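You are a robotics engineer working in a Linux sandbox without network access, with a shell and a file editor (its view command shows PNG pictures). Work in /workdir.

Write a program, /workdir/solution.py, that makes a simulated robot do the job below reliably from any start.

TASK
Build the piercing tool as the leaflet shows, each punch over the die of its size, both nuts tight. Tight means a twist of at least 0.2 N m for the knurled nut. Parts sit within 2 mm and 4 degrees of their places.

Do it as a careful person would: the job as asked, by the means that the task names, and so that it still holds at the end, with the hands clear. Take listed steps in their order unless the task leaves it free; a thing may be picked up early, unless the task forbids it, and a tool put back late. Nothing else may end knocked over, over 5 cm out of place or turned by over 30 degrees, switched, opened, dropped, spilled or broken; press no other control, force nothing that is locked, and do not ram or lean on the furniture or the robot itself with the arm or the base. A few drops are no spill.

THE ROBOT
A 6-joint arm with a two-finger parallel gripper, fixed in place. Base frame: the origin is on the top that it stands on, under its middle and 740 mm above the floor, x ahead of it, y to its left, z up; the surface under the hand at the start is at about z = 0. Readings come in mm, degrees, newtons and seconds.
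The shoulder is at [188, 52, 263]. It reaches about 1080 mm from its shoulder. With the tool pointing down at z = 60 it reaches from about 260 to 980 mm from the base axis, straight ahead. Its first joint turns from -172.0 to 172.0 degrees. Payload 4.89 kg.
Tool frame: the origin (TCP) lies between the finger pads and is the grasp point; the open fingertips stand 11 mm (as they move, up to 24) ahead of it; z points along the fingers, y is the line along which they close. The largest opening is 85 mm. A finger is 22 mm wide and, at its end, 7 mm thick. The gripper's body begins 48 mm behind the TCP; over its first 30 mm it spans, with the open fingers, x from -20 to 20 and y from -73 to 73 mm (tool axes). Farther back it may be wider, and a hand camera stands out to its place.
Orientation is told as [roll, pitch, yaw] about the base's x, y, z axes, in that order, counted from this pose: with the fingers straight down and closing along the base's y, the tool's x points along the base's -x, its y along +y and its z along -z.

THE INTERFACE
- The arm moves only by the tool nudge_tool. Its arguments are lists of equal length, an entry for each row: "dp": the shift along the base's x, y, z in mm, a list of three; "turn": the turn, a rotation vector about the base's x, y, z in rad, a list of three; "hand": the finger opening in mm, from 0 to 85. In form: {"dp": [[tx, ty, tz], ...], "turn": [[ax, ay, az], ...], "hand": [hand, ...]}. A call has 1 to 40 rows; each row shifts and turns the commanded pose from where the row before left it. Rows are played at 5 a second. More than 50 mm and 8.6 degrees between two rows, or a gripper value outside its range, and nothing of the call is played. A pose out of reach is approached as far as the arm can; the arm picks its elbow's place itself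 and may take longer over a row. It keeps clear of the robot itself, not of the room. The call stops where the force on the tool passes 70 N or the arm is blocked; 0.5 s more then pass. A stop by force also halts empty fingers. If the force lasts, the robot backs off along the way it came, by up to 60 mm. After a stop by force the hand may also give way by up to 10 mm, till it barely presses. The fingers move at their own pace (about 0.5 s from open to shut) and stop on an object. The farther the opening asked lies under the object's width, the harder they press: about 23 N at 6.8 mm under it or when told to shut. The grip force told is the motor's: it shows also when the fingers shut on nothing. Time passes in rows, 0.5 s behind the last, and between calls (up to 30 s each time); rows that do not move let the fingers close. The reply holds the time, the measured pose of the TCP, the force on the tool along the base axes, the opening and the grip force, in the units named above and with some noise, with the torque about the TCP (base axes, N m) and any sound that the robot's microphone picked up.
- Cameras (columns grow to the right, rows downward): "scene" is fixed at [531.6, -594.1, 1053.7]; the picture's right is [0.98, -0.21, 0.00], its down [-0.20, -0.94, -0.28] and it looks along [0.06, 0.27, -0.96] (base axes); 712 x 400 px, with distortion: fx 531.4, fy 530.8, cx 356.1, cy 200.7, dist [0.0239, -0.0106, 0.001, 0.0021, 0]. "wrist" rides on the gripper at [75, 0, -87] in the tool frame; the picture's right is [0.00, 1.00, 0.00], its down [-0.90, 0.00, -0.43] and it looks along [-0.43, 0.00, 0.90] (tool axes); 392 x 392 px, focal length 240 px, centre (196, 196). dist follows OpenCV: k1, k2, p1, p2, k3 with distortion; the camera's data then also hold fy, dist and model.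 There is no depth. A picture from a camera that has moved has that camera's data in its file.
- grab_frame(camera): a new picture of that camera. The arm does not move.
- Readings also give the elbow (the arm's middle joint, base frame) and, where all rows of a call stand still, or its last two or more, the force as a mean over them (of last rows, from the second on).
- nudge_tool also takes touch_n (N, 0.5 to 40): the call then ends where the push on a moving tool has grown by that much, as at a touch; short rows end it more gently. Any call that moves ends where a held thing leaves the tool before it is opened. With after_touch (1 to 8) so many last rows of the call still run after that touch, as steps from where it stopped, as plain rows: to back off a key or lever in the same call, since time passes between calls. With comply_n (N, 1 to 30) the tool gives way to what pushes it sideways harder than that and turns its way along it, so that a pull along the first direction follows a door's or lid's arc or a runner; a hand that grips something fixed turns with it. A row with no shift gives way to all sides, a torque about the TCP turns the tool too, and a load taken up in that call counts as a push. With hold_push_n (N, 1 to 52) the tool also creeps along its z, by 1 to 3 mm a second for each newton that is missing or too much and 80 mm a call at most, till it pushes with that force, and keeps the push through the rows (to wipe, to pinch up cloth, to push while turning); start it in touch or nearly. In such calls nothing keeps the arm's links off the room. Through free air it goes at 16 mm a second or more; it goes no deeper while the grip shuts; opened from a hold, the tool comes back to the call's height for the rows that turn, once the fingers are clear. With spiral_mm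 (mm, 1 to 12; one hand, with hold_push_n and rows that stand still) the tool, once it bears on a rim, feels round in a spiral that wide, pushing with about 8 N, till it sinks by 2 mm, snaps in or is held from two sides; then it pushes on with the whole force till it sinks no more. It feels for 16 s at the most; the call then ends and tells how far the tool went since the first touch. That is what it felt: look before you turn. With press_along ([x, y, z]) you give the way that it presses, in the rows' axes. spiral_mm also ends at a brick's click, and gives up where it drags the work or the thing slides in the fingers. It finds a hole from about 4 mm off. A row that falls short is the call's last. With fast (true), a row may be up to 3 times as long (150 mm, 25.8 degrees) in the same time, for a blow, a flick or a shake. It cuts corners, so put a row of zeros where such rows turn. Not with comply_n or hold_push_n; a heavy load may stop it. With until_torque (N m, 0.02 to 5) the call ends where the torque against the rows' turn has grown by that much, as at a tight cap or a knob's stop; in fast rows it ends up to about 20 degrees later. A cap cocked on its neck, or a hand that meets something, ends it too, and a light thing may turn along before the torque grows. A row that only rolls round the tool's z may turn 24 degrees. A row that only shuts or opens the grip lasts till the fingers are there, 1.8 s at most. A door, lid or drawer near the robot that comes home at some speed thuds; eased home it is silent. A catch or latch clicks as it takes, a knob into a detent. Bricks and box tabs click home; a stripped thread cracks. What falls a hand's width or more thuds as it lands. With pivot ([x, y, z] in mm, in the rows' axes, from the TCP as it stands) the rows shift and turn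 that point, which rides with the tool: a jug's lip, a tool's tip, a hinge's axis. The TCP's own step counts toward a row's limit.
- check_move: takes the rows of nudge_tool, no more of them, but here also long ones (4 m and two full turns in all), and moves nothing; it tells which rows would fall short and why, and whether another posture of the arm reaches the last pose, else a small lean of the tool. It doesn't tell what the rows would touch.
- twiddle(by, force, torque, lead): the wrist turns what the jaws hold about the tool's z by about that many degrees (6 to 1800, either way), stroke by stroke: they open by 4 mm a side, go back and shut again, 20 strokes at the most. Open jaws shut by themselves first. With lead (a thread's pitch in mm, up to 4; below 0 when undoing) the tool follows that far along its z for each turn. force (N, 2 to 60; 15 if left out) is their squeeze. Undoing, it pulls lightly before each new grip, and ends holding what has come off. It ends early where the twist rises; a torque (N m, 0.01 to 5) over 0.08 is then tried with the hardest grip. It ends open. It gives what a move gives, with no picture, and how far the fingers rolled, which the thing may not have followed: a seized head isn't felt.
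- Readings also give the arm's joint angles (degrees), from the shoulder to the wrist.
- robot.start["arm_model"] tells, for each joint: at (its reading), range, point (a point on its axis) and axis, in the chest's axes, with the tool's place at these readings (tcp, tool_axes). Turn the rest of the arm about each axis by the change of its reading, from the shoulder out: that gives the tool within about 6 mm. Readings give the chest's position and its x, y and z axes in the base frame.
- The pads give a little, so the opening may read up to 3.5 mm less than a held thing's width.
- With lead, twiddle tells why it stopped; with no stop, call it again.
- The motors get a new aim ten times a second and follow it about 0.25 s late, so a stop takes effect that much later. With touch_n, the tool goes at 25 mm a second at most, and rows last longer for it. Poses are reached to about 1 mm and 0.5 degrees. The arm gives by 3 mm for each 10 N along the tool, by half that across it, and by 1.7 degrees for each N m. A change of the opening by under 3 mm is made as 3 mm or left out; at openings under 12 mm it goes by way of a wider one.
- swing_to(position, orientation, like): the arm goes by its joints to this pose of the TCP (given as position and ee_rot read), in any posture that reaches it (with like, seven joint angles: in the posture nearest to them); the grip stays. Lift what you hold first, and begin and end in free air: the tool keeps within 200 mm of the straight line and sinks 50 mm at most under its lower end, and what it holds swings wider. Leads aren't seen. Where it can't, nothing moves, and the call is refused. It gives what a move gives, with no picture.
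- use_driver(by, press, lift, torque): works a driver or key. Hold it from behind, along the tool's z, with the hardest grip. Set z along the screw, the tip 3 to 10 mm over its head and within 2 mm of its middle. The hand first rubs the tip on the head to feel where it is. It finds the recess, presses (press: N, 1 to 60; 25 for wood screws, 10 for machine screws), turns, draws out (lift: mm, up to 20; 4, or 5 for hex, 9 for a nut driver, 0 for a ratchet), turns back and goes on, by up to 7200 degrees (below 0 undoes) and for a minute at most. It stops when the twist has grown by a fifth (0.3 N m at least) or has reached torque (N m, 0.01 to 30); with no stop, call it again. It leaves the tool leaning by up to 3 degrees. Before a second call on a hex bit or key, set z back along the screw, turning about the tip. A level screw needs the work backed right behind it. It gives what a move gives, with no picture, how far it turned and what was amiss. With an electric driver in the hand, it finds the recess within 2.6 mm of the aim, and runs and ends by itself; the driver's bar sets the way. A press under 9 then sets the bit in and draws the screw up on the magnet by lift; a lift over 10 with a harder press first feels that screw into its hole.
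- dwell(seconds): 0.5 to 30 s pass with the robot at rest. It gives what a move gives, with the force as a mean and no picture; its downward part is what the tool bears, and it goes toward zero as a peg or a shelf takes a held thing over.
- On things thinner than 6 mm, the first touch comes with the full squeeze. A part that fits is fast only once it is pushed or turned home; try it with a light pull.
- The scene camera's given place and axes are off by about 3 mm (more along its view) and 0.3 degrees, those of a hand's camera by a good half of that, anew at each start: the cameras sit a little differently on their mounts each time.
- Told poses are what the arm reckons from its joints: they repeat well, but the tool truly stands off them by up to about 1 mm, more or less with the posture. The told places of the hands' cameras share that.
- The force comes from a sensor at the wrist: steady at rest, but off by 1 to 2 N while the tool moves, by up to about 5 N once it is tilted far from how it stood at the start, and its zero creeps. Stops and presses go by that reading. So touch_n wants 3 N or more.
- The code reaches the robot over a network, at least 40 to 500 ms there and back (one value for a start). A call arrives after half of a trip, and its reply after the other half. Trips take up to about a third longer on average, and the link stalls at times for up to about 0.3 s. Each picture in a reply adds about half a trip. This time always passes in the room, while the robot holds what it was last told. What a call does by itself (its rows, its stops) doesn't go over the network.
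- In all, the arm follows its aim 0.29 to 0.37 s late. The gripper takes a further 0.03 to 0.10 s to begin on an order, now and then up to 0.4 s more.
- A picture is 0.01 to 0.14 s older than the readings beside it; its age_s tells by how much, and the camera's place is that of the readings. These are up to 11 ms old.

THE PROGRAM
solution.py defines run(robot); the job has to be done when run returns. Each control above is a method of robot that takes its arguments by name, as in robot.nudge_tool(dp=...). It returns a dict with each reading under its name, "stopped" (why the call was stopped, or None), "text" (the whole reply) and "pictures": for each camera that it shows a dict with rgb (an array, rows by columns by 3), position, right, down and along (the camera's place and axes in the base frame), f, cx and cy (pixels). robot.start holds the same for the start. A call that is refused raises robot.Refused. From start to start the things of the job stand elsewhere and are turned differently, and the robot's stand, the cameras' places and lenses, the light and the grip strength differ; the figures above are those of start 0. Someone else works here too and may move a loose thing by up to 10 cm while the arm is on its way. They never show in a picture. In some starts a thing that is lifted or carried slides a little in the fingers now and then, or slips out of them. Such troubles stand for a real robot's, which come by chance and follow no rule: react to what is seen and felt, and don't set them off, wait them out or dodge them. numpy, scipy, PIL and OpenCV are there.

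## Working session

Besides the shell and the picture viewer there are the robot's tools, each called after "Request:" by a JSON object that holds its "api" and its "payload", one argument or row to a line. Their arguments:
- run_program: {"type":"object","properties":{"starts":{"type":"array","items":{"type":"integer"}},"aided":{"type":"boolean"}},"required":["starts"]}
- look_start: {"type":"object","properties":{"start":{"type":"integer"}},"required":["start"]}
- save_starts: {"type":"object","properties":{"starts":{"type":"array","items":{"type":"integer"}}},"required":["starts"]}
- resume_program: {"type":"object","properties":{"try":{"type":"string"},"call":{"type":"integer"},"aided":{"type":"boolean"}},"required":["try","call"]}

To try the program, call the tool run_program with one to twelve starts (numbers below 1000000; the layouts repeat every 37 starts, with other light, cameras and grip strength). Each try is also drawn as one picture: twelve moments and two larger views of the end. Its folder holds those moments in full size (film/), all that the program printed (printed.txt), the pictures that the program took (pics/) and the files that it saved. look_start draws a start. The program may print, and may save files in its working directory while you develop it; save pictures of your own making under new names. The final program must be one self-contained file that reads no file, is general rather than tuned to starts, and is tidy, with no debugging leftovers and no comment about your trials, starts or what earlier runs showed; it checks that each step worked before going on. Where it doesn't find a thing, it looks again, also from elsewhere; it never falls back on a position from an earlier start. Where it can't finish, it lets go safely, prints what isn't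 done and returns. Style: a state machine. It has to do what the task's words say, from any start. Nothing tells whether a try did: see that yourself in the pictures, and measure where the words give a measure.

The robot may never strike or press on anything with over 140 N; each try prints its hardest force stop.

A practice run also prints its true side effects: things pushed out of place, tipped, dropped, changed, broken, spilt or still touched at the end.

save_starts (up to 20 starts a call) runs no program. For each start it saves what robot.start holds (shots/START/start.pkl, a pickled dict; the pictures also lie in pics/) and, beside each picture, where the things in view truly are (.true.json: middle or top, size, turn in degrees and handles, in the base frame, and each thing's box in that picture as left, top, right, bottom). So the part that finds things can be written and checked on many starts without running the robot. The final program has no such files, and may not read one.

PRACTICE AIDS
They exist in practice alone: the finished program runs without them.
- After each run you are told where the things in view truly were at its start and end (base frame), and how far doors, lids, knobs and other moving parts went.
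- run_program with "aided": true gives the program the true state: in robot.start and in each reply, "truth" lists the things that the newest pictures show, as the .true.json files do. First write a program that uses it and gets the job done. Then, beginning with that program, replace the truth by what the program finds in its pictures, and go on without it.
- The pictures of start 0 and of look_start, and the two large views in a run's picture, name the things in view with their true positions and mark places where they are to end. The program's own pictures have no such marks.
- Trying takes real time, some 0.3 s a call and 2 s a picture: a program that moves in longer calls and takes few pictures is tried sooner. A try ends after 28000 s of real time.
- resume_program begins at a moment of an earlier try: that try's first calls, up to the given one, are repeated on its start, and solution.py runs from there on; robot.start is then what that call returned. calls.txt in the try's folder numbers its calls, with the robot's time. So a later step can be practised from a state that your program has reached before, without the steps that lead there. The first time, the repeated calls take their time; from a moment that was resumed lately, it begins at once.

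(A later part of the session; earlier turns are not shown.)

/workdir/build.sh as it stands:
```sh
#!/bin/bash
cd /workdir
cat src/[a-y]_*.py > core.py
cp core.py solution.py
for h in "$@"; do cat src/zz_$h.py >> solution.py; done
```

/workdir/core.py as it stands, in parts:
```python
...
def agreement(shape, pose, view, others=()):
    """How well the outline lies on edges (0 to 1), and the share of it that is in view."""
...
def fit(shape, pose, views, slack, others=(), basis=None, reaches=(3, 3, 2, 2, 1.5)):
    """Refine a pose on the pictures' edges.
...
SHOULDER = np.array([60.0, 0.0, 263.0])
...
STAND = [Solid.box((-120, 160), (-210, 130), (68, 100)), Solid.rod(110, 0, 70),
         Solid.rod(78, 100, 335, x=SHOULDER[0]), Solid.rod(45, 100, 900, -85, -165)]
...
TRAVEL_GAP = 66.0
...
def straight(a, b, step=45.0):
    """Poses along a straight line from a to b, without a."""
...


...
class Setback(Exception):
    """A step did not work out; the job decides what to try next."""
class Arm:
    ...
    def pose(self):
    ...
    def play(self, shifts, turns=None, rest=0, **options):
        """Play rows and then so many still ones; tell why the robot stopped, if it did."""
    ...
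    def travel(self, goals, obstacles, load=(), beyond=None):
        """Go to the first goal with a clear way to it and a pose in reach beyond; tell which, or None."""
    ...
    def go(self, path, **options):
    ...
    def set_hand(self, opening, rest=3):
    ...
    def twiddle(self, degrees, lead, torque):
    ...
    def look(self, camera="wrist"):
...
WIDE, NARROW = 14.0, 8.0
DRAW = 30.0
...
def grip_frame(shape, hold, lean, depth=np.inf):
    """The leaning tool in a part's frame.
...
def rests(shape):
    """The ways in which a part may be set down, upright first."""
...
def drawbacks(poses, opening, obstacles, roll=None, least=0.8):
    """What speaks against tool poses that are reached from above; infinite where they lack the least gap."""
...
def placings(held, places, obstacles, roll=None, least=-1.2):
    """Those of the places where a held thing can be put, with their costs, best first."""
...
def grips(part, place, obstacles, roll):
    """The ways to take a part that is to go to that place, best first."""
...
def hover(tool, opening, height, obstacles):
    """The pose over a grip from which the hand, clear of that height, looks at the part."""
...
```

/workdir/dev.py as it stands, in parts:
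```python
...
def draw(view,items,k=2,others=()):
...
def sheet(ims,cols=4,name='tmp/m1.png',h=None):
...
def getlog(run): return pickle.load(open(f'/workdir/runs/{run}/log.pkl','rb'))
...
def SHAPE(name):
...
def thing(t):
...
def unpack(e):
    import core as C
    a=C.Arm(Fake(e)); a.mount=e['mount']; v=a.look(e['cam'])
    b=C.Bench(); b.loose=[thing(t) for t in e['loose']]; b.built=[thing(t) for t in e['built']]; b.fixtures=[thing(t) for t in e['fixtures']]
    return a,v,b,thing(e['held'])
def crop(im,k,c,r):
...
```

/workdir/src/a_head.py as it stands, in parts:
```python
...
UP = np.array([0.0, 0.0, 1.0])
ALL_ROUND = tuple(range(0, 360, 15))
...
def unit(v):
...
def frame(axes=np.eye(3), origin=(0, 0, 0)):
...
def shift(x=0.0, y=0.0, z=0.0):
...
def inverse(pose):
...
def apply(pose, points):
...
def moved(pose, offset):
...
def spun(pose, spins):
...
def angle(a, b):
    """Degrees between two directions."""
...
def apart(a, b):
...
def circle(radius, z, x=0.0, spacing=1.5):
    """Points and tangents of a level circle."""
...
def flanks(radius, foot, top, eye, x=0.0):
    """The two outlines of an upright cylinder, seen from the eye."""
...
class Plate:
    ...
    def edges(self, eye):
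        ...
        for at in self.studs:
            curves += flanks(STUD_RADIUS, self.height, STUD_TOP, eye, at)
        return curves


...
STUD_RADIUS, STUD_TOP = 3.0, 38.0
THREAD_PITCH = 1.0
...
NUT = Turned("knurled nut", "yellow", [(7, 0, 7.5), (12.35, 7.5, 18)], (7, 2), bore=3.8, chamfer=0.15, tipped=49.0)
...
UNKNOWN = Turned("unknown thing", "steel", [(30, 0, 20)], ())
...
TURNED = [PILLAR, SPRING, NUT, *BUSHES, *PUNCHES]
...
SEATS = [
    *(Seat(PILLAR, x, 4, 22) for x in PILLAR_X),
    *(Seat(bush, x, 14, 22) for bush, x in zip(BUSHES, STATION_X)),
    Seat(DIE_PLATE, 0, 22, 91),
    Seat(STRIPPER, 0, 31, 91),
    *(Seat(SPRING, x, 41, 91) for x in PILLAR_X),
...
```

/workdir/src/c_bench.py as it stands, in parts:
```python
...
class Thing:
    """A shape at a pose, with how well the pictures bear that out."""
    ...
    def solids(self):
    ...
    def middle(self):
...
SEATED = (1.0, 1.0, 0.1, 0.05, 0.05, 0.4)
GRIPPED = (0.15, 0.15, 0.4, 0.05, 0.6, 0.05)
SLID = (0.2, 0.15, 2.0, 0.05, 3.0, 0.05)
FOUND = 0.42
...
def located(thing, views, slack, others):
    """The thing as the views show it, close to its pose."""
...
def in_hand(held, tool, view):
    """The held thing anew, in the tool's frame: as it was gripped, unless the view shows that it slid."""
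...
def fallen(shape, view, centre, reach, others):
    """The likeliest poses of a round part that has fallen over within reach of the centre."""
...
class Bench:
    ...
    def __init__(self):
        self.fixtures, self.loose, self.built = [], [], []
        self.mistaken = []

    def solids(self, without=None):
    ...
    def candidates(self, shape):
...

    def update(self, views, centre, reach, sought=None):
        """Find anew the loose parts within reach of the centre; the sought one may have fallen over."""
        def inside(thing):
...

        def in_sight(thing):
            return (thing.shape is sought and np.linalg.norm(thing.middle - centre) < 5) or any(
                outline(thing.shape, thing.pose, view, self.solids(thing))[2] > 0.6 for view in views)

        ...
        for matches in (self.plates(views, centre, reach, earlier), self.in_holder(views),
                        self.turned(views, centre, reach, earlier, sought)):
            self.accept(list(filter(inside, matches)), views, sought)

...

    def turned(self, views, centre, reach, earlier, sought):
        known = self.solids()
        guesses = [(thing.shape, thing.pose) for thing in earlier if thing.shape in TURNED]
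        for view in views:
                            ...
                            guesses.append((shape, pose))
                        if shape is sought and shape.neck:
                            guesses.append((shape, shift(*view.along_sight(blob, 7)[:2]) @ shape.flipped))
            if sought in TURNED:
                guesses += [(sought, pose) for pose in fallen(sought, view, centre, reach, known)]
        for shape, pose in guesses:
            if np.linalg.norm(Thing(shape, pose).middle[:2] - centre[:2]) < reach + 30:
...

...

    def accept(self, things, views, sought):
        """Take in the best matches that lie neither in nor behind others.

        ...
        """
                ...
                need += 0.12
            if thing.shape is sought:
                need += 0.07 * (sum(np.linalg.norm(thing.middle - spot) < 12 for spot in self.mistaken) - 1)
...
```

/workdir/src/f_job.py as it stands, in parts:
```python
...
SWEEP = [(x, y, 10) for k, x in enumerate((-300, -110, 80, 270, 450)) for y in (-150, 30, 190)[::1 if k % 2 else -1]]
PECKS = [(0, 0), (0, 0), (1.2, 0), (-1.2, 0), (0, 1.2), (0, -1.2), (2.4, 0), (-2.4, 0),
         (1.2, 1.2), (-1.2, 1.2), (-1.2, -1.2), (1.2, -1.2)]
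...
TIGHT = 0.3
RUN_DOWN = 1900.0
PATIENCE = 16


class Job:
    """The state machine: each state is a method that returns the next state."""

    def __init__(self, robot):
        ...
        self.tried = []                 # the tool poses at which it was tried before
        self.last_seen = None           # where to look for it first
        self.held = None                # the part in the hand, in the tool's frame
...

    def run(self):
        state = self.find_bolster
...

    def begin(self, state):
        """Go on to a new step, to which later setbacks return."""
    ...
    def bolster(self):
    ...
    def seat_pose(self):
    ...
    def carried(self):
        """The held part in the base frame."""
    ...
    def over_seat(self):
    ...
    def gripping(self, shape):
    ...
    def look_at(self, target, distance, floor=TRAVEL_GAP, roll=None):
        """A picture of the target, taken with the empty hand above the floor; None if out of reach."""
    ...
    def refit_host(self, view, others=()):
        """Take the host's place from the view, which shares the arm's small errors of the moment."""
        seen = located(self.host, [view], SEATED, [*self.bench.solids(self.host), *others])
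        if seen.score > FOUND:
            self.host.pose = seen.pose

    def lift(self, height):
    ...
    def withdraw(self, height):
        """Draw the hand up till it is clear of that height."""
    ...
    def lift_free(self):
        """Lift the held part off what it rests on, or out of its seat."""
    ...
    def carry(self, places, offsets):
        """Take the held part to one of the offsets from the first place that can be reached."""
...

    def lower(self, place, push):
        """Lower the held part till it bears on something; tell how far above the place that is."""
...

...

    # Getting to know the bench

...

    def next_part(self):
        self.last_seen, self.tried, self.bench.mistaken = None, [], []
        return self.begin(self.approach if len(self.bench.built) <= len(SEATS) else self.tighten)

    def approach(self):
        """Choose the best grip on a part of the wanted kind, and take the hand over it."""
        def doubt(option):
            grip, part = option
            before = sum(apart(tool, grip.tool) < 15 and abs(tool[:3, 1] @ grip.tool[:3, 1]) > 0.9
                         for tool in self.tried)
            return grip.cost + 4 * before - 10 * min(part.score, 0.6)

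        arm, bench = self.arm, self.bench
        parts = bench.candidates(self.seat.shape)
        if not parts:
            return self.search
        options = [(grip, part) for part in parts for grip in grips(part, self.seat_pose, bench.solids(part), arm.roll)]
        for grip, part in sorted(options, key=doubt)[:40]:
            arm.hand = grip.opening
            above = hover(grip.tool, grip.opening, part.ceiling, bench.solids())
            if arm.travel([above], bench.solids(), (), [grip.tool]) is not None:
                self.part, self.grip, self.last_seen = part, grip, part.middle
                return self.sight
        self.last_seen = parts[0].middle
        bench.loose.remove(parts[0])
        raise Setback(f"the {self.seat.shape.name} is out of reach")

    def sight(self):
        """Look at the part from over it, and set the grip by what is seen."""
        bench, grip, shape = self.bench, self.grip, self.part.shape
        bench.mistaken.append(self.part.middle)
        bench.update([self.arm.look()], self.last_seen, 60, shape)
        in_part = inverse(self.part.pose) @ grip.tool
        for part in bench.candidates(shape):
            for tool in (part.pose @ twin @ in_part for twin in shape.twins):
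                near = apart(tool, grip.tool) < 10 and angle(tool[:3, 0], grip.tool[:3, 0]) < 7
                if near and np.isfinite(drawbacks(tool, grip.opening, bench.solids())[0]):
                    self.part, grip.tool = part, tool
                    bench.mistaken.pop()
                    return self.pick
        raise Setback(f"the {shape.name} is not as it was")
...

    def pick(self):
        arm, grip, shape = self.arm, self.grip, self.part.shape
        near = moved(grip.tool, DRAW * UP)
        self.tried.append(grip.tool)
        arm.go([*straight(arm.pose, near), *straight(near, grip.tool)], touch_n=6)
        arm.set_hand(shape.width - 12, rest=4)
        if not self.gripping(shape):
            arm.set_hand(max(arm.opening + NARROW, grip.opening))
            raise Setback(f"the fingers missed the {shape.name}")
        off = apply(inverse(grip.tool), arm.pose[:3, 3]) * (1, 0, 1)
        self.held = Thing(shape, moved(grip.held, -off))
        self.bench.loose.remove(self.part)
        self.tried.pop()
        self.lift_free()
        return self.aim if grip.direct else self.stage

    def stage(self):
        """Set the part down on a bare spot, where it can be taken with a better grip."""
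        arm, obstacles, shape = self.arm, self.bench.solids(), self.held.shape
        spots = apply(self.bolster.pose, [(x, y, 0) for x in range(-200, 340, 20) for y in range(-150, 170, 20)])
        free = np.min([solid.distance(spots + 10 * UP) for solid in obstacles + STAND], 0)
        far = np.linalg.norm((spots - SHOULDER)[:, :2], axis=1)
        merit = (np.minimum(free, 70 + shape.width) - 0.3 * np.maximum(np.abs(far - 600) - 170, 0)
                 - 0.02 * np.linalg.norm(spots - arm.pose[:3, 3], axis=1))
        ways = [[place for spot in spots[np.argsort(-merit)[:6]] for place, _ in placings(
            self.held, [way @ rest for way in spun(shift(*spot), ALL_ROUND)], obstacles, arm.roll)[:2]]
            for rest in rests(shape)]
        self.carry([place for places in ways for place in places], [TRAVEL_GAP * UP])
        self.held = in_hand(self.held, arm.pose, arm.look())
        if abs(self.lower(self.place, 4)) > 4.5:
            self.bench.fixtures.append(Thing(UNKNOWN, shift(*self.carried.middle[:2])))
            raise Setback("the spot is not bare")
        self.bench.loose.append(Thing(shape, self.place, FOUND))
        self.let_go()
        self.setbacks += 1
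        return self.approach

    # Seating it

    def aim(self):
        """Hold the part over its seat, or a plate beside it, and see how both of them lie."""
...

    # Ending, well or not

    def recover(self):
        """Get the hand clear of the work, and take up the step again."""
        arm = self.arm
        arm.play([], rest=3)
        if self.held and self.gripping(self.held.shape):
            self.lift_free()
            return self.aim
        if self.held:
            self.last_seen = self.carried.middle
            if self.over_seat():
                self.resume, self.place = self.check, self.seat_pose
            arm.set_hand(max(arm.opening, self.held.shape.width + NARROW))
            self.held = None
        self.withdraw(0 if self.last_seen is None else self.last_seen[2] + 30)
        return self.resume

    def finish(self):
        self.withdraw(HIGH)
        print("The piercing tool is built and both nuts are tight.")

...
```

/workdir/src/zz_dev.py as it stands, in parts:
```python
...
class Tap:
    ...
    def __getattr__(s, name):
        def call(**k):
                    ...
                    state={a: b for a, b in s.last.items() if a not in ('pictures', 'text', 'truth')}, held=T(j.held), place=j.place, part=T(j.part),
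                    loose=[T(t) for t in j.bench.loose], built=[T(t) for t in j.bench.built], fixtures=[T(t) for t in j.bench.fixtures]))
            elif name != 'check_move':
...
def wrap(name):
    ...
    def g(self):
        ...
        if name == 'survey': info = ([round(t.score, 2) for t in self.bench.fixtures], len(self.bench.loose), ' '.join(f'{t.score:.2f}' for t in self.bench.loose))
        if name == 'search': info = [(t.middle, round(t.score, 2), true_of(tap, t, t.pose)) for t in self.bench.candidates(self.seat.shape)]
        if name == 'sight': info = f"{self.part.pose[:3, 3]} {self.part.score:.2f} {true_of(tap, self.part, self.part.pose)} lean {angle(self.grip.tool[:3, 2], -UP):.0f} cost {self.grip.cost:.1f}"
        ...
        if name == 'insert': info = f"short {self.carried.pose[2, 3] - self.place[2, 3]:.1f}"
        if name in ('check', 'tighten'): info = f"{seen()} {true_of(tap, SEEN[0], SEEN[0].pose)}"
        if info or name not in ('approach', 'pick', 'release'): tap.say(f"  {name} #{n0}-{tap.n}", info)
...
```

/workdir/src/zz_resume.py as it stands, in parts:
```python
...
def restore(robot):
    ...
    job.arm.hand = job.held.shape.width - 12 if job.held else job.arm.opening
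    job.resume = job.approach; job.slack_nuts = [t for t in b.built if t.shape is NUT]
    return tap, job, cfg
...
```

```bash
cd /workdir && python - <<'E'
s=open('src/f_job.py').read()
def sub(a,b,cnt=1):
    global s
    assert s.count(a)>=1,a
    s=s.replace(a,b,cnt)
def between(a,b,new):
    global s
    i=s.index(a); j=s.index(b,i)
    s=s[:i]+new+s[j:]

between("PECKS = [","class Job:",'''AROUND = [(0, 0, 10), (80, 0, 10), (0, 80, 10), (-80, 0, 10), (0, -80, 10)]
PECKS = [[(0, 0), (1, 0), (-1, 0), (0, 1), (0, -1)],
         [(0, 0), (1, 1), (-1, -1), (-1, 1), (1, -1)],
         [(0, 0), (2, 0), (-2, 0), (0, 2), (0, -2)]]
HIGH = 290.0
AIM_GAP = 20.0
HOME = 3.2
SHALLOW = 10.0
SITS = 0.33
TIGHT = 0.3
RUN_DOWN = 1900.0
PATIENCE = 24


''')
between("        self.last_seen = None           # where","    def run(self):",'''        self.last_seen = {}             # where to look first for a part of each shape
        self.spots = []                 # what is left of the search that is going on
        self.held = None                # the part in the hand, in the tool's frame
        self.place = None               # the pose in which it is to be put down
        self.misses = 0                 # how often it failed to go there since it was picked
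        self.slack_nuts = []

''')
between("    def lower(self, place, push):","    # Getting to know the bench",'''    def descend(self, place, steps, **options):
        """Lower the held part by these steps, steering its foot toward the line over the place."""
        shifts = np.outer(steps, -UP)
        shifts[0, :2] = 0.6 * (place - self.carried.pose)[:2, 3]
        self.arm.play(shifts, **options)
        if not self.gripping(self.held.shape):
            raise Setback(f"the {self.held.shape.name} left the hand")

    def lower(self, place, push):
        """Lower the held part till it bears on something; tell how far above the place that is."""
        heights = [self.carried.pose[2, 3] - place[2, 3]]
        while heights[-1] > -6:
            heights.append(heights[-1] - (1.2 if heights[-1] < 10 or len(heights) < 7 else 5))
        self.descend(place, -np.diff(heights), touch_n=push)
        return self.carried.pose[2, 3] - place[2, 3]

    def poise(self, place, height):
        """Bring the held part over the place, and from there down to that height."""
        arm = self.arm
        tool = place @ inverse(self.held.pose)
        over = moved(tool, max(arm.pose[2, 3] - tool[2, 3], height + 8) * UP)
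        arm.go(straight(arm.pose, over) + straight(over, moved(tool, (height + 5) * UP)), rest=2)
        self.descend(place, [2.5, 2.5], rest=2)

    def engaged(self):
        """Whether the held part, lifted a little, is caught sideways by its seat."""
        arm, start = self.arm, self.arm.pose
        arm.play([1.5 * UP], rest=2)
        caught = arm.play([0.5 * unit(start[:3, 1] * (1, 1, 0))] * 9, rest=1, touch_n=4)
        arm.play([(start - arm.pose)[:3, 3] * scale for scale in ((1, 1, 0), UP)], rest=2)
        return bool(caught)

    def let_go(self):
        """Open the hand and draw it up to where it can look at the part."""
        arm, part = self.arm, self.carried
        self.held, self.last_seen[part.shape] = None, part.middle
        arm.set_hand(max(arm.opening, part.shape.width + NARROW))
        self.lift(DRAW)
        arm.hand = part.shape.width + 24
        self.withdraw(part.ceiling + 15)

''')
between("    def next_part(self):","    def pick(self):",'''    def next_part(self):
        if len(self.bench.built) > len(SEATS):
            return self.begin(self.tighten)
        self.tried, self.bench.sought, self.bench.mistaken = [], self.seat.shape, []
        return self.begin(self.approach)

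    def approach(self):
        """Choose the best grip on a part of the wanted kind, and take the hand over it."""
        def doubt(option):
            grip, part = option
            before = sum(apart(tool, grip.tool) < 15 and abs(tool[:3, 1] @ grip.tool[:3, 1]) > 0.9
                         for tool in self.tried)
            return grip.cost + 4 * before - 10 * min(part.score, 0.6)

        arm, bench = self.arm, self.bench
        parts = bench.candidates(self.seat.shape)
        if not parts:
            return self.search
        options = [(grip, part) for part in parts for grip in grips(part, self.seat_pose, bench.solids(part), arm.roll)]
        for grip, part in sorted(options, key=doubt)[:40]:
            arm.hand = grip.opening
            above = hover(grip.tool, grip.opening, part.ceiling, bench.solids())
            if arm.travel([above], bench.solids(), (), [grip.tool]) is not None:
                self.part, self.grip = part, grip
                return self.sight
        bench.loose.remove(parts[0])
        self.doubt(parts[0])
        raise Setback(f"the {self.seat.shape.name} is out of reach")

    def doubt(self, part):
        """The part could not be had where it seemed to be."""
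        self.bench.mistaken.append(part.middle)
        if not self.spots:
            self.last_seen[part.shape] = part.middle

    def sight(self):
        """Look at the part from over it, and set the grip by what is seen."""
        bench, grip, shape = self.bench, self.grip, self.part.shape
        bench.update([self.arm.look()], self.part.middle, 60)
        in_part = inverse(self.part.pose) @ grip.tool
        for part in bench.candidates(shape):
            for tool in (part.pose @ twin @ in_part for twin in shape.twins):
                near = apart(tool, grip.tool) < 10 and angle(tool[:3, 0], grip.tool[:3, 0]) < 7
                if near and np.isfinite(drawbacks(tool, grip.opening, bench.solids())[0]):
                    self.part, grip.tool = part, tool
                    return self.pick
        if not any(np.linalg.norm(part.middle - self.part.middle) < 12 for part in bench.candidates(shape)):
            self.doubt(self.part)
        raise Setback(f"the {shape.name} is not as it was")

    def search(self):
        """Look for the part where it was last seen, round that spot and then all over the bench."""
        shape = self.seat.shape
        if not self.spots:
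            centre = self.last_seen.get(shape, self.bolster.middle) * (1, 1, 0)
            self.spots = [*centre + AROUND, *sorted(apply(self.bolster.pose, SWEEP), key=lambda spot: np.linalg.norm(spot - centre))]
        spot = self.spots.pop(0)
        roll = (67 * self.setbacks + 40 * len(self.spots)) % 280 - 140 if self.setbacks > 3 else None
        view = self.look_at(spot, 270, 110, roll)
        if view:
            self.bench.update([view], spot, 140)
        if not self.spots and not self.bench.candidates(shape):
            self.bench.dropped.add(shape)
            self.setbacks += 4
            raise Setback(f"the {shape.name} is not to be seen")
        return self.approach

''')
between("    def pick(self):","    # Ending, well or not",'''    def pick(self):
        arm, grip, shape = self.arm, self.grip, self.part.shape
        near = moved(grip.tool, DRAW * UP)
        self.tried.append(grip.tool)
        arm.go([*straight(arm.pose, near), *straight(near, grip.tool)], touch_n=6)
        arm.set_hand(shape.width - 12, rest=4)
        if not self.gripping(shape):
            arm.set_hand(max(arm.opening + NARROW, grip.opening))
            self.doubt(self.part)
            raise Setback(f"the fingers missed the {shape.name}")
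        off = apply(inverse(grip.tool), arm.pose[:3, 3]) * (1, 0, 1)
        self.held, self.misses, self.spots = Thing(shape, moved(grip.held, -off)), 0, []
        self.bench.loose.remove(self.part)
        self.tried.pop()
        self.lift_free()
        return self.aim if grip.direct else self.stage

    def stage(self):
        """Set the part down on a bare spot, where it can be taken with a better grip."""
        arm, obstacles, shape = self.arm, self.bench.solids(), self.held.shape
        spots = apply(self.bolster.pose, [(x, y, 0) for x in range(-200, 340, 20) for y in range(-150, 170, 20)])
        free = np.min([solid.distance(spots + 10 * UP) for solid in obstacles + STAND], 0)
        far = np.linalg.norm((spots - SHOULDER)[:, :2], axis=1)
        merit = (np.minimum(free, 70 + shape.width) - 0.3 * np.maximum(np.abs(far - 600) - 170, 0)
                 - 0.02 * np.linalg.norm(spots - arm.pose[:3, 3], axis=1))
        ways = [[place for spot in spots[np.argsort(-merit)[:6]] for place, _ in placings(
            self.held, [way @ rest for way in spun(shift(*spot), ALL_ROUND)], obstacles, arm.roll, 0.8)[:2]]
            for rest in rests(shape)]
        self.carry([place for places in ways for place in places], [TRAVEL_GAP * UP])
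        self.held = in_hand(self.held, arm.pose, arm.look())
        if placings(self.held, [self.place], obstacles):
            self.poise(self.place, 35)
        if self.lower(self.place, 4) > 6 and self.held.score > SITS:
            self.bench.fixtures.append(Thing(UNKNOWN, shift(*self.carried.middle[:2])))
            raise Setback("the spot is not bare")
        self.bench.loose.append(Thing(shape, self.place, FOUND))
        self.bench.dropped.add(shape)
        self.let_go()
        self.setbacks += 1
        return self.approach

    # Seating it

    def aim(self):
        """Hold the part over its seat, or a plate beside it, and see how both of them lie."""
        arm, seat, before = self.arm, self.seat, self.held
        places = [place for place, _ in placings(before, self.seat_pose @ seat.shape.twins, self.bench.solids(), arm.roll)]
        if not places or self.misses >= len(PECKS):
            return self.stage
        aside = (-60, 60, 0) if isinstance(seat.shape, Plate) else (0,)
        self.carry(places, [y * self.bolster.pose[:3, 1] + (seat.mouth + AIM_GAP - seat.z) * UP for y in aside])
        view, twin = arm.look(), inverse(self.seat_pose) @ self.place
        if not self.gripping(seat.shape):
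            raise Setback(f"the {seat.shape.name} left the hand")
        self.held = in_hand(before, arm.pose, view)
        self.refit_host(view, self.carried.solids)
        self.place = self.seat_pose @ twin
        if self.held.score < 0.6 * SITS or angle(self.held.pose[:3, 2], before.pose[:3, 2]) > 6 or not placings(
                self.held, [self.place], self.bench.solids()):
            self.misses += 1
            return self.aim
        return self.insert

    def insert(self):
        """Lower the part into its seat; where it catches, try again a little to the side."""
        arm, seat = self.arm, self.seat
        across = unit(arm.pose[:3, 1] * (1, 1, 0))
        self.poise(self.place, seat.mouth + 3 - seat.z)
        for count, (x, y) in enumerate(PECKS[self.misses]):
            place = moved(self.place, x * np.cross(across, UP) + y * across)
            if count:
                arm.play([4 * UP, (place - self.carried.pose)[:3, 3] * (1, 1, 0)], rest=2)
            home = self.lower(place, 7 if count else 7 + 5 * self.misses) < HOME
            if home and (seat.mouth - seat.z > SHALLOW or self.engaged()):
                return self.release
        self.misses += 1
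        raise Setback(f"the {seat.shape.name} does not go home")

    def release(self):
        self.resume = self.check
        self.let_go()
        return self.check

    def check(self):
        """See that the part sits in its seat; if it doesn't, it has to be found again."""
        bench, shape = self.bench, self.seat.shape
        for distance in (None, 240):
            view = self.look_at(self.place[:3, 3], distance) if distance else self.arm.look()
            seen = view and located(Thing(shape, self.place), [view], SEATED, bench.solids())
            if seen and seen.score > SITS and apart(seen.pose, self.place) < 2.5:
                self.refit_host(view, seen.solids)
                bench.built.append(Thing(shape, frame(self.seat_pose[:3, :3], seen.pose[:3, 3]), seen.score))
                return self.begin(self.run_down) if shape is NUT else self.next_part
        self.resume = self.approach
        bench.dropped.add(shape)
        raise Setback(f"the {shape.name} is not in its seat")

    # The nuts

    def screw(self, nut, degrees):
        """Turn a nut on its stud by up to so much; tell how far it went, and whether it is tight."""
        arm, bench = self.arm, self.bench
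        grip = grip_frame(NUT, NUT.holds[0], 0)
        arm.hand = NUT.width + WIDE
        tools = nut.pose @ NUT.twins @ grip
        tools = tools[np.argsort(drawbacks(tools, arm.hand, bench.solids(), arm.roll)
                                 + [angle(tool[:3, 0], arm.pose[:3, 0]) / 20 for tool in tools])]
        index = arm.travel([hover(tool, arm.hand, nut.ceiling + 15, bench.solids()) for tool in tools], bench.solids(), (), tools)
        if index is None:
            raise Setback("there is no clear way to the nut")
        seen = located(nut, [arm.look()], ON_STUD, bench.solids(nut))
        if seen.score < SITS:
            raise Setback("the nut is not to be seen on its stud")
        arm.go(straight(arm.pose, moved(tools[index], seen.middle - nut.middle)), touch_n=6)
        turned, tight = 0.0, False
        while degrees - turned > 20 and not tight:
            reading = arm.twiddle(min(degrees - turned, 1800), THREAD_PITCH, TIGHT)
            turned += max(reading["fingers rolled"], 20)
            nut.pose = moved(seen.pose, -turned / 360 * THREAD_PITCH * UP)
            tight = "torque" in (reading["stopped"] or "")
            if reading["stopped"] and not tight:
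                raise Setback(reading["stopped"])
        self.lift(DRAW)
        return turned, tight

    def run_down(self):
        """Screw the nut nearly home; tightened alone, it would tip the backing plate."""
        nut = self.bench.built[-1]
        self.screw(nut, (nut.pose[2, 3] - self.bolster.pose[2, 3] - NUT_DOWN) / THREAD_PITCH * 360)
        self.slack_nuts.append(nut)
        return self.next_part

    def tighten(self):
        """Tighten the nuts by turns, till neither gives any more."""
        nut = self.slack_nuts[-1]
        turned, tight = self.screw(nut, 1080)
        if not tight:
            raise Setback("the nut does not get tight")
        self.slack_nuts.pop()
        if turned > 45 and not self.slack_nuts:
            self.slack_nuts = [thing for thing in self.bench.built if thing.shape is NUT and thing is not nut]
            self.setbacks += 1
        return self.tighten if self.slack_nuts else self.finish

''')
sub("RUN_DOWN = 1900.0\n","NUT_DOWN = 99.5\n")
between("    def recover(self):","    def finish(self):",'''    def recover(self):
        """Get the hand clear of the work, and take up the step again."""
        arm = self.arm
        arm.play([], rest=3)
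        if not self.held:
            self.withdraw(max((thing.ceiling + 15 for thing in self.bench.loose + self.bench.built
                               if np.linalg.norm((thing.middle - arm.pose[:3, 3])[:2]) < 60), default=0))
            return self.resume
        if self.gripping(self.held.shape):
            self.lift_free()
            return self.aim
        if self.over_seat():
            self.resume, self.place = self.check, self.seat_pose
        self.bench.dropped.add(self.held.shape)
        self.let_go()
        return self.check if self.resume == self.check else self.search

''')
open('src/f_job.py','w').write(s)

s=open('src/c_bench.py').read()
sub("GRIPPED = (","ON_STUD = (0.4, 0.4, 1.0, 0.05, 0.05, 0.4)\nGRIPPED = (")
sub("        self.mistaken = []\n","""        self.sought = None      # the shape that is needed now
        self.mistaken = []      # where it seemed to be, but wasn't
        self.dropped = set()    # shapes of which one may have fallen over
""")
sub('''    def update(self, views, centre, reach, sought=None):
        """Find anew the loose parts within reach of the centre; the sought one may have fallen over."""''','''    def update(self, views, centre, reach):
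        """Find anew the loose parts within reach of the centre."""''')
sub("thing.shape is sought and np.linalg.norm(thing.middle - centre) < 5","thing.shape is self.sought and np.linalg.norm(thing.middle - centre) < 5")
sub("self.turned(views, centre, reach, earlier, sought)):\n            self.accept(list(filter(inside, matches)), views, sought)","self.turned(views, centre, reach, earlier)):\n            self.accept(list(filter(inside, matches)), views)")
sub("    def turned(self, views, centre, reach, earlier, sought):\n        known = self.solids()\n","    def turned(self, views, centre, reach, earlier):\n        known = self.solids()\n        dropped = [shape for shape in TURNED if shape in self.dropped and shape is self.sought]\n")
sub("if shape is sought and shape.neck:","if shape in dropped and shape.neck:")
sub("""            if sought in TURNED:
                guesses += [(sought, pose) for pose in fallen(sought, view, centre, reach, known)]
""","""            guesses += [(shape, pose) for shape in dropped for pose in fallen(shape, view, centre, reach, known)]
""")
sub("def accept(self, things, views, sought):","def accept(self, things, views):")
sub("if thing.shape is sought:","if thing.shape is self.sought:")
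open('src/c_bench.py','w').write(s)

s=open('src/a_head.py').read()
sub("            curves += flanks(STUD_RADIUS, self.height, STUD_TOP, eye, at)\n","            curves += flanks(STUD_RADIUS, self.height, STUD_TOP, eye, at)\n")
open('src/a_head.py','w').write(s)

s=open('src/zz_resume.py').read()
sub("job.resume = job.approach;","job.resume = job.approach; b.sought = job.seat.shape if len(b.built) <= 16 else None; b.dropped = {SH[n] for n in cfg.get('dropped', [])};")
open('src/zz_resume.py','w').write(s)
s=open('src/zz_dev.py').read()
sub("        if name == 'search': info = [","        if name == 'search': info = '-' if not self.bench.candidates(self.seat.shape) else [")
sub("if name in ('check', 'tighten')","if name in ('check', 'tighten', 'run_down')")
sub("loose=[T(t) for t in j.bench.loose],","dropped=[x.name for x in j.bench.dropped], mistaken=list(j.bench.mistaken), loose=[T(t) for t in j.bench.loose],")
open('src/zz_dev.py','w').write(s)
s=open('dev.py').read()
sub("    return a,v,b,thing(e['held'])","    b.sought=C.SEATS[len(b.built)-1].shape if 0<len(b.built)<=16 else None; b.dropped={SHAPE(n) for n in e.get('dropped',[])}; b.mistaken=e.get('mistaken',[])\n    return a,v,b,thing(e['held'])")
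open('dev.py','w').write(s)
E
./build.sh dev && python -c "import solution" && cat > t_inhand.py <<'E'
from dev import *; import core as C, sys
np.set_printoptions(precision=1,suppress=True)
for run,ns in [('015_start4',(153,213,287,302,323)),('015_start9',(306,324)),('015_start20',(294,315)),('015_start0',(356,385)),('015_start6',(216,))]:
    for e in getlog(run):
        if e['n'] in ns:
            a,v,b,h=unpack(e); h2=C.in_hand(h,a.pose,v); T=C.Thing(h.shape,a.pose@h2.pose)
            t=min([t for t in e['truth'] if t['name']==h.shape.name],key=lambda t:np.linalg.norm(T.middle-t['centre']))
            mid=C.apply(T.pose,(0,0,19 if h.shape is C.PUNCH_PLATE else h.shape.height/2))
            out=''
            if h.shape is C.NUT:
                host=[t for t in b.built if t.shape is C.PUNCH_PLATE][0]; s=C.located(host,[v],C.SEATED,b.solids(host)+T.solids); out=f'host {s.score:.2f} {s.pose[:3,3]}'
            print(run,e['n'],h.shape.name,f'{h2.score:.2f} d',h2.pose[:3,3]-h.pose[:3,3],'err',mid-t['centre'],f"tilt {C.angle(T.pose[:3,2],C.UP):.1f}/{t['tilt']}",out)
E
python t_inhand.py
```

```text
015_start4 153 die plate 0.62 d [ 0.  -0.2  1.6] err [1.1 0.6 1.2] tilt 1.0/0 
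015_start4 213 punch plate 0.54 d [-0.3 -0.2  0.7] err [-1.2  0.5  1.4] tilt 1.2/1 
015_start4 287 backing plate 0.78 d [ 0.1 -0.2  3.6] err [-0.3  0.3 -0.1] tilt 0.3/0 
015_start4 302 knurled nut 0.92 d [ 0.1 -0.1  0.4] err [ 1.1  0.3 -0.4] tilt 0.2/1 host 0.27 [ 450.5 -330.1   70.9]
015_start4 323 knurled nut 0.77 d [-0.1 -0.  -0.2] err [ 0.6 -0.2 -1.4] tilt 0.1/0 host 0.36 [ 450.7 -329.6   70.9]
015_start9 306 knurled nut 0.55 d [-0.1 -0.3 -0.3] err [ 0.4 -0.5 -0.1] tilt 0.5/0 host 0.31 [ 551.9 -330.8   71. ]
015_start9 324 knurled nut 0.61 d [-0.2 -0.3 -0.7] err [-0.  -0.1  0.7] tilt 0.4/0 host 0.32 [ 551.3 -330.3   71. ]
015_start20 294 knurled nut 0.65 d [-0.1  0.2  0.1] err [-0.7  0.  -0.4] tilt 0.6/1 host 0.00 [ 550.6 -330.    71.1]
015_start20 315 knurled nut 0.87 d [0.1 0.2 0.3] err [-0.7  0.6 -0.5] tilt 0.8/1 host 0.33 [ 549.  -329.1   71.1]
015_start0 356 medium punch 0.54 d [12.5 -0.  -7.4] err [-1.3 -1.1  1.8] tilt 14.8/14 
015_start0 385 medium punch 0.08 d [0.1 0.1 0.2] err [  5.4  -0.9 -10.7] tilt 0.3/18 
015_start6 216 die spring 0.45 d [ 0. -0. -0.] err [-0.8  0.2 -0.9] tilt 0.5/13 
```

```bash
cd /workdir && cat > tmp/v3.py <<'E'
import sys; sys.path.insert(0,'/workdir')
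from dev import *; import core as C
ims=[]
for run,ns in [('015_start4',(302,323)),('015_start9',(306,324)),('015_start20',(294,315))]:
    for e in getlog(run):
        if e['n'] in ns:
            a,v,b,h=unpack(e); h2=C.in_hand(h,a.pose,v); T=C.Thing(h.shape,a.pose@h2.pose)
            host=[t for t in b.built if t.shape is C.PUNCH_PLATE][0]; o=b.solids(host)+T.solids; s=C.located(host,[v],C.SEATED,o)
            print(C.agreement(host.shape,s.pose,v,o))
            ims.append(crop(draw(v,[(host.shape,s.pose)],3,o),3,(196,170),105))
sheet(ims,3)
E
python tmp/v3.py
```

```text
(0.7470583484450918, np.float64(0.21978021978021978))
(0.8100905459917039, np.float64(0.26838235294117646))
(0.917580505977182, np.float64(0.2037735849056604))
(0.817026438134358, np.float64(0.23443223443223443))
(0.0, 0.0)
(0.8589476937161771, np.float64(0.23272727272727273))
```

View /workdir/tmp/m1.png

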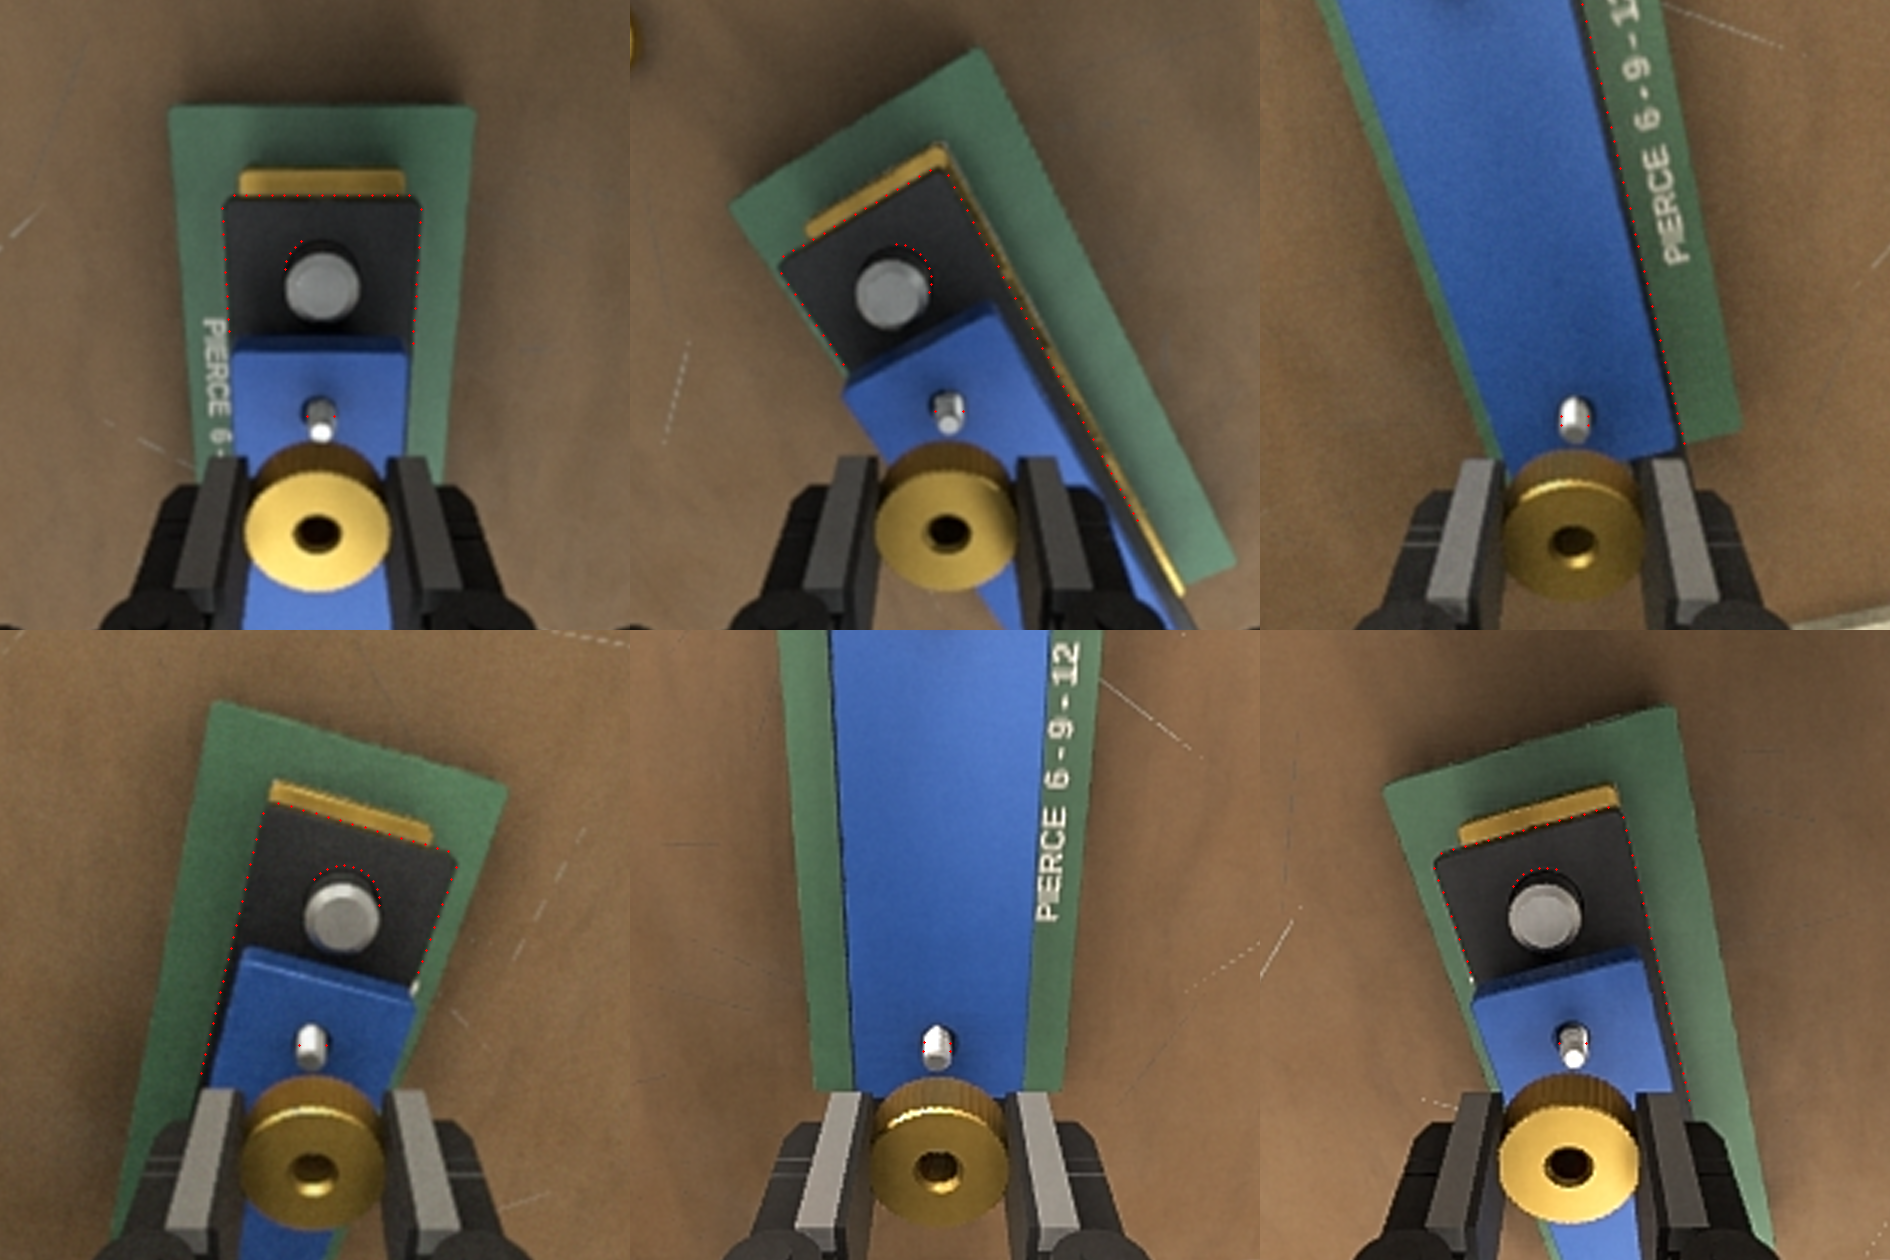

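```bash
cd /workdir && cat > tmp/v4.py <<'E'
import sys; sys.path.insert(0,'/workdir')
from dev import *; import core as C
np.set_printoptions(precision=2,suppress=True)
class Part:
    def __init__(s,f,opaque,h): s.edges=f; s.opaque=opaque; s.height=h
for run,ns in [('015_start4',(302,323)),('015_start9',(306,324)),('015_start20',(294,315))]:
    for e in getlog(run):
        if e['n'] in ns:
            a,v,b,h=unpack(e); h2=C.in_hand(h,a.pose,v); T=C.Thing(h.shape,a.pose@h2.pose)
            host=[t for t in b.built if t.shape is C.PUNCH_PLATE][0]; o=b.solids(host)+T.solids; s=C.located(host,[v],C.SEATED,o)
            x=C.SEATS[len(b.built)-1].x; out=[]
            for r,z in ((3,37.2),(2.7,37.7),(2.3,38)):
                P=Part(lambda eye:[C.circle(r,z,x,0.7)]+C.flanks(3,28,z,eye,x),[],38)
                q=C.fit(P,s.pose,[v],(1,1,.01,.01,.01,.01),o,reaches=(2,2,1.5,1.5))
                out.append(f"{(q-s.pose)[:2,3]@C.unit(np.c_[a.pose[:2,0],a.pose[:2,1]])} {C.agreement(P,q,v,o)[0]:.2f}")
            print(run,e['n'],'moved',(s.pose-host.pose)[:2,3],' | '.join(out))
E
python tmp/v4.py
```

```text
015_start4 302 moved [-0.83  0.53] [-0.01  0.12] 0.30 | [0.09 0.13] 0.27 | [-1.3 -0. ] 0.82
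015_start4 323 moved [-0.61  1.  ] [ 0.11 -0.06] 0.53 | [-0.03  0.08] 0.56 | [-0.54  0.01] 0.75
015_start9 306 moved [-0.2  0.4] [-0.62 -0.04] 0.42 | [-0.32 -0.05] 0.51 | [-0.01 -0.01] 0.57
015_start9 324 moved [-0.75  0.89] [-0.51 -0.35] 0.51 | [-0.94 -0.28] 0.46 | [-1.11 -0.36] 0.52
015_start20 294 moved [0.02 0.35] [0.16 0.03] 0.60 | [-0.32  0.05] 0.50 | [-0.52 -0.07] 0.61
015_start20 315 moved [-1.53  1.3 ] [-0.25  0.23] 0.52 | [-0.16  0.27] 0.50 | [-1.05  0.27] 0.83
```

```bash
cd /workdir && python - <<'E'
s=open('src/f_job.py').read()
a='''        seen = located(self.host, [view], SEATED, [*self.bench.solids(self.host), *others])
        if seen.score > FOUND:
            self.host.pose = seen.pose
'''
b='''        others = [*self.bench.solids(self.host), *others]
        seen = located(self.host, [view], SEATED, others)
        if agreement(seen.shape, seen.pose, view, others)[0] > FOUND:
            self.host.pose = seen.pose
'''
assert a in s; open('src/f_job.py','w').write(s.replace(a,b))
E
./build.sh dev && python -c "import solution"
```

```text
(no output)
```

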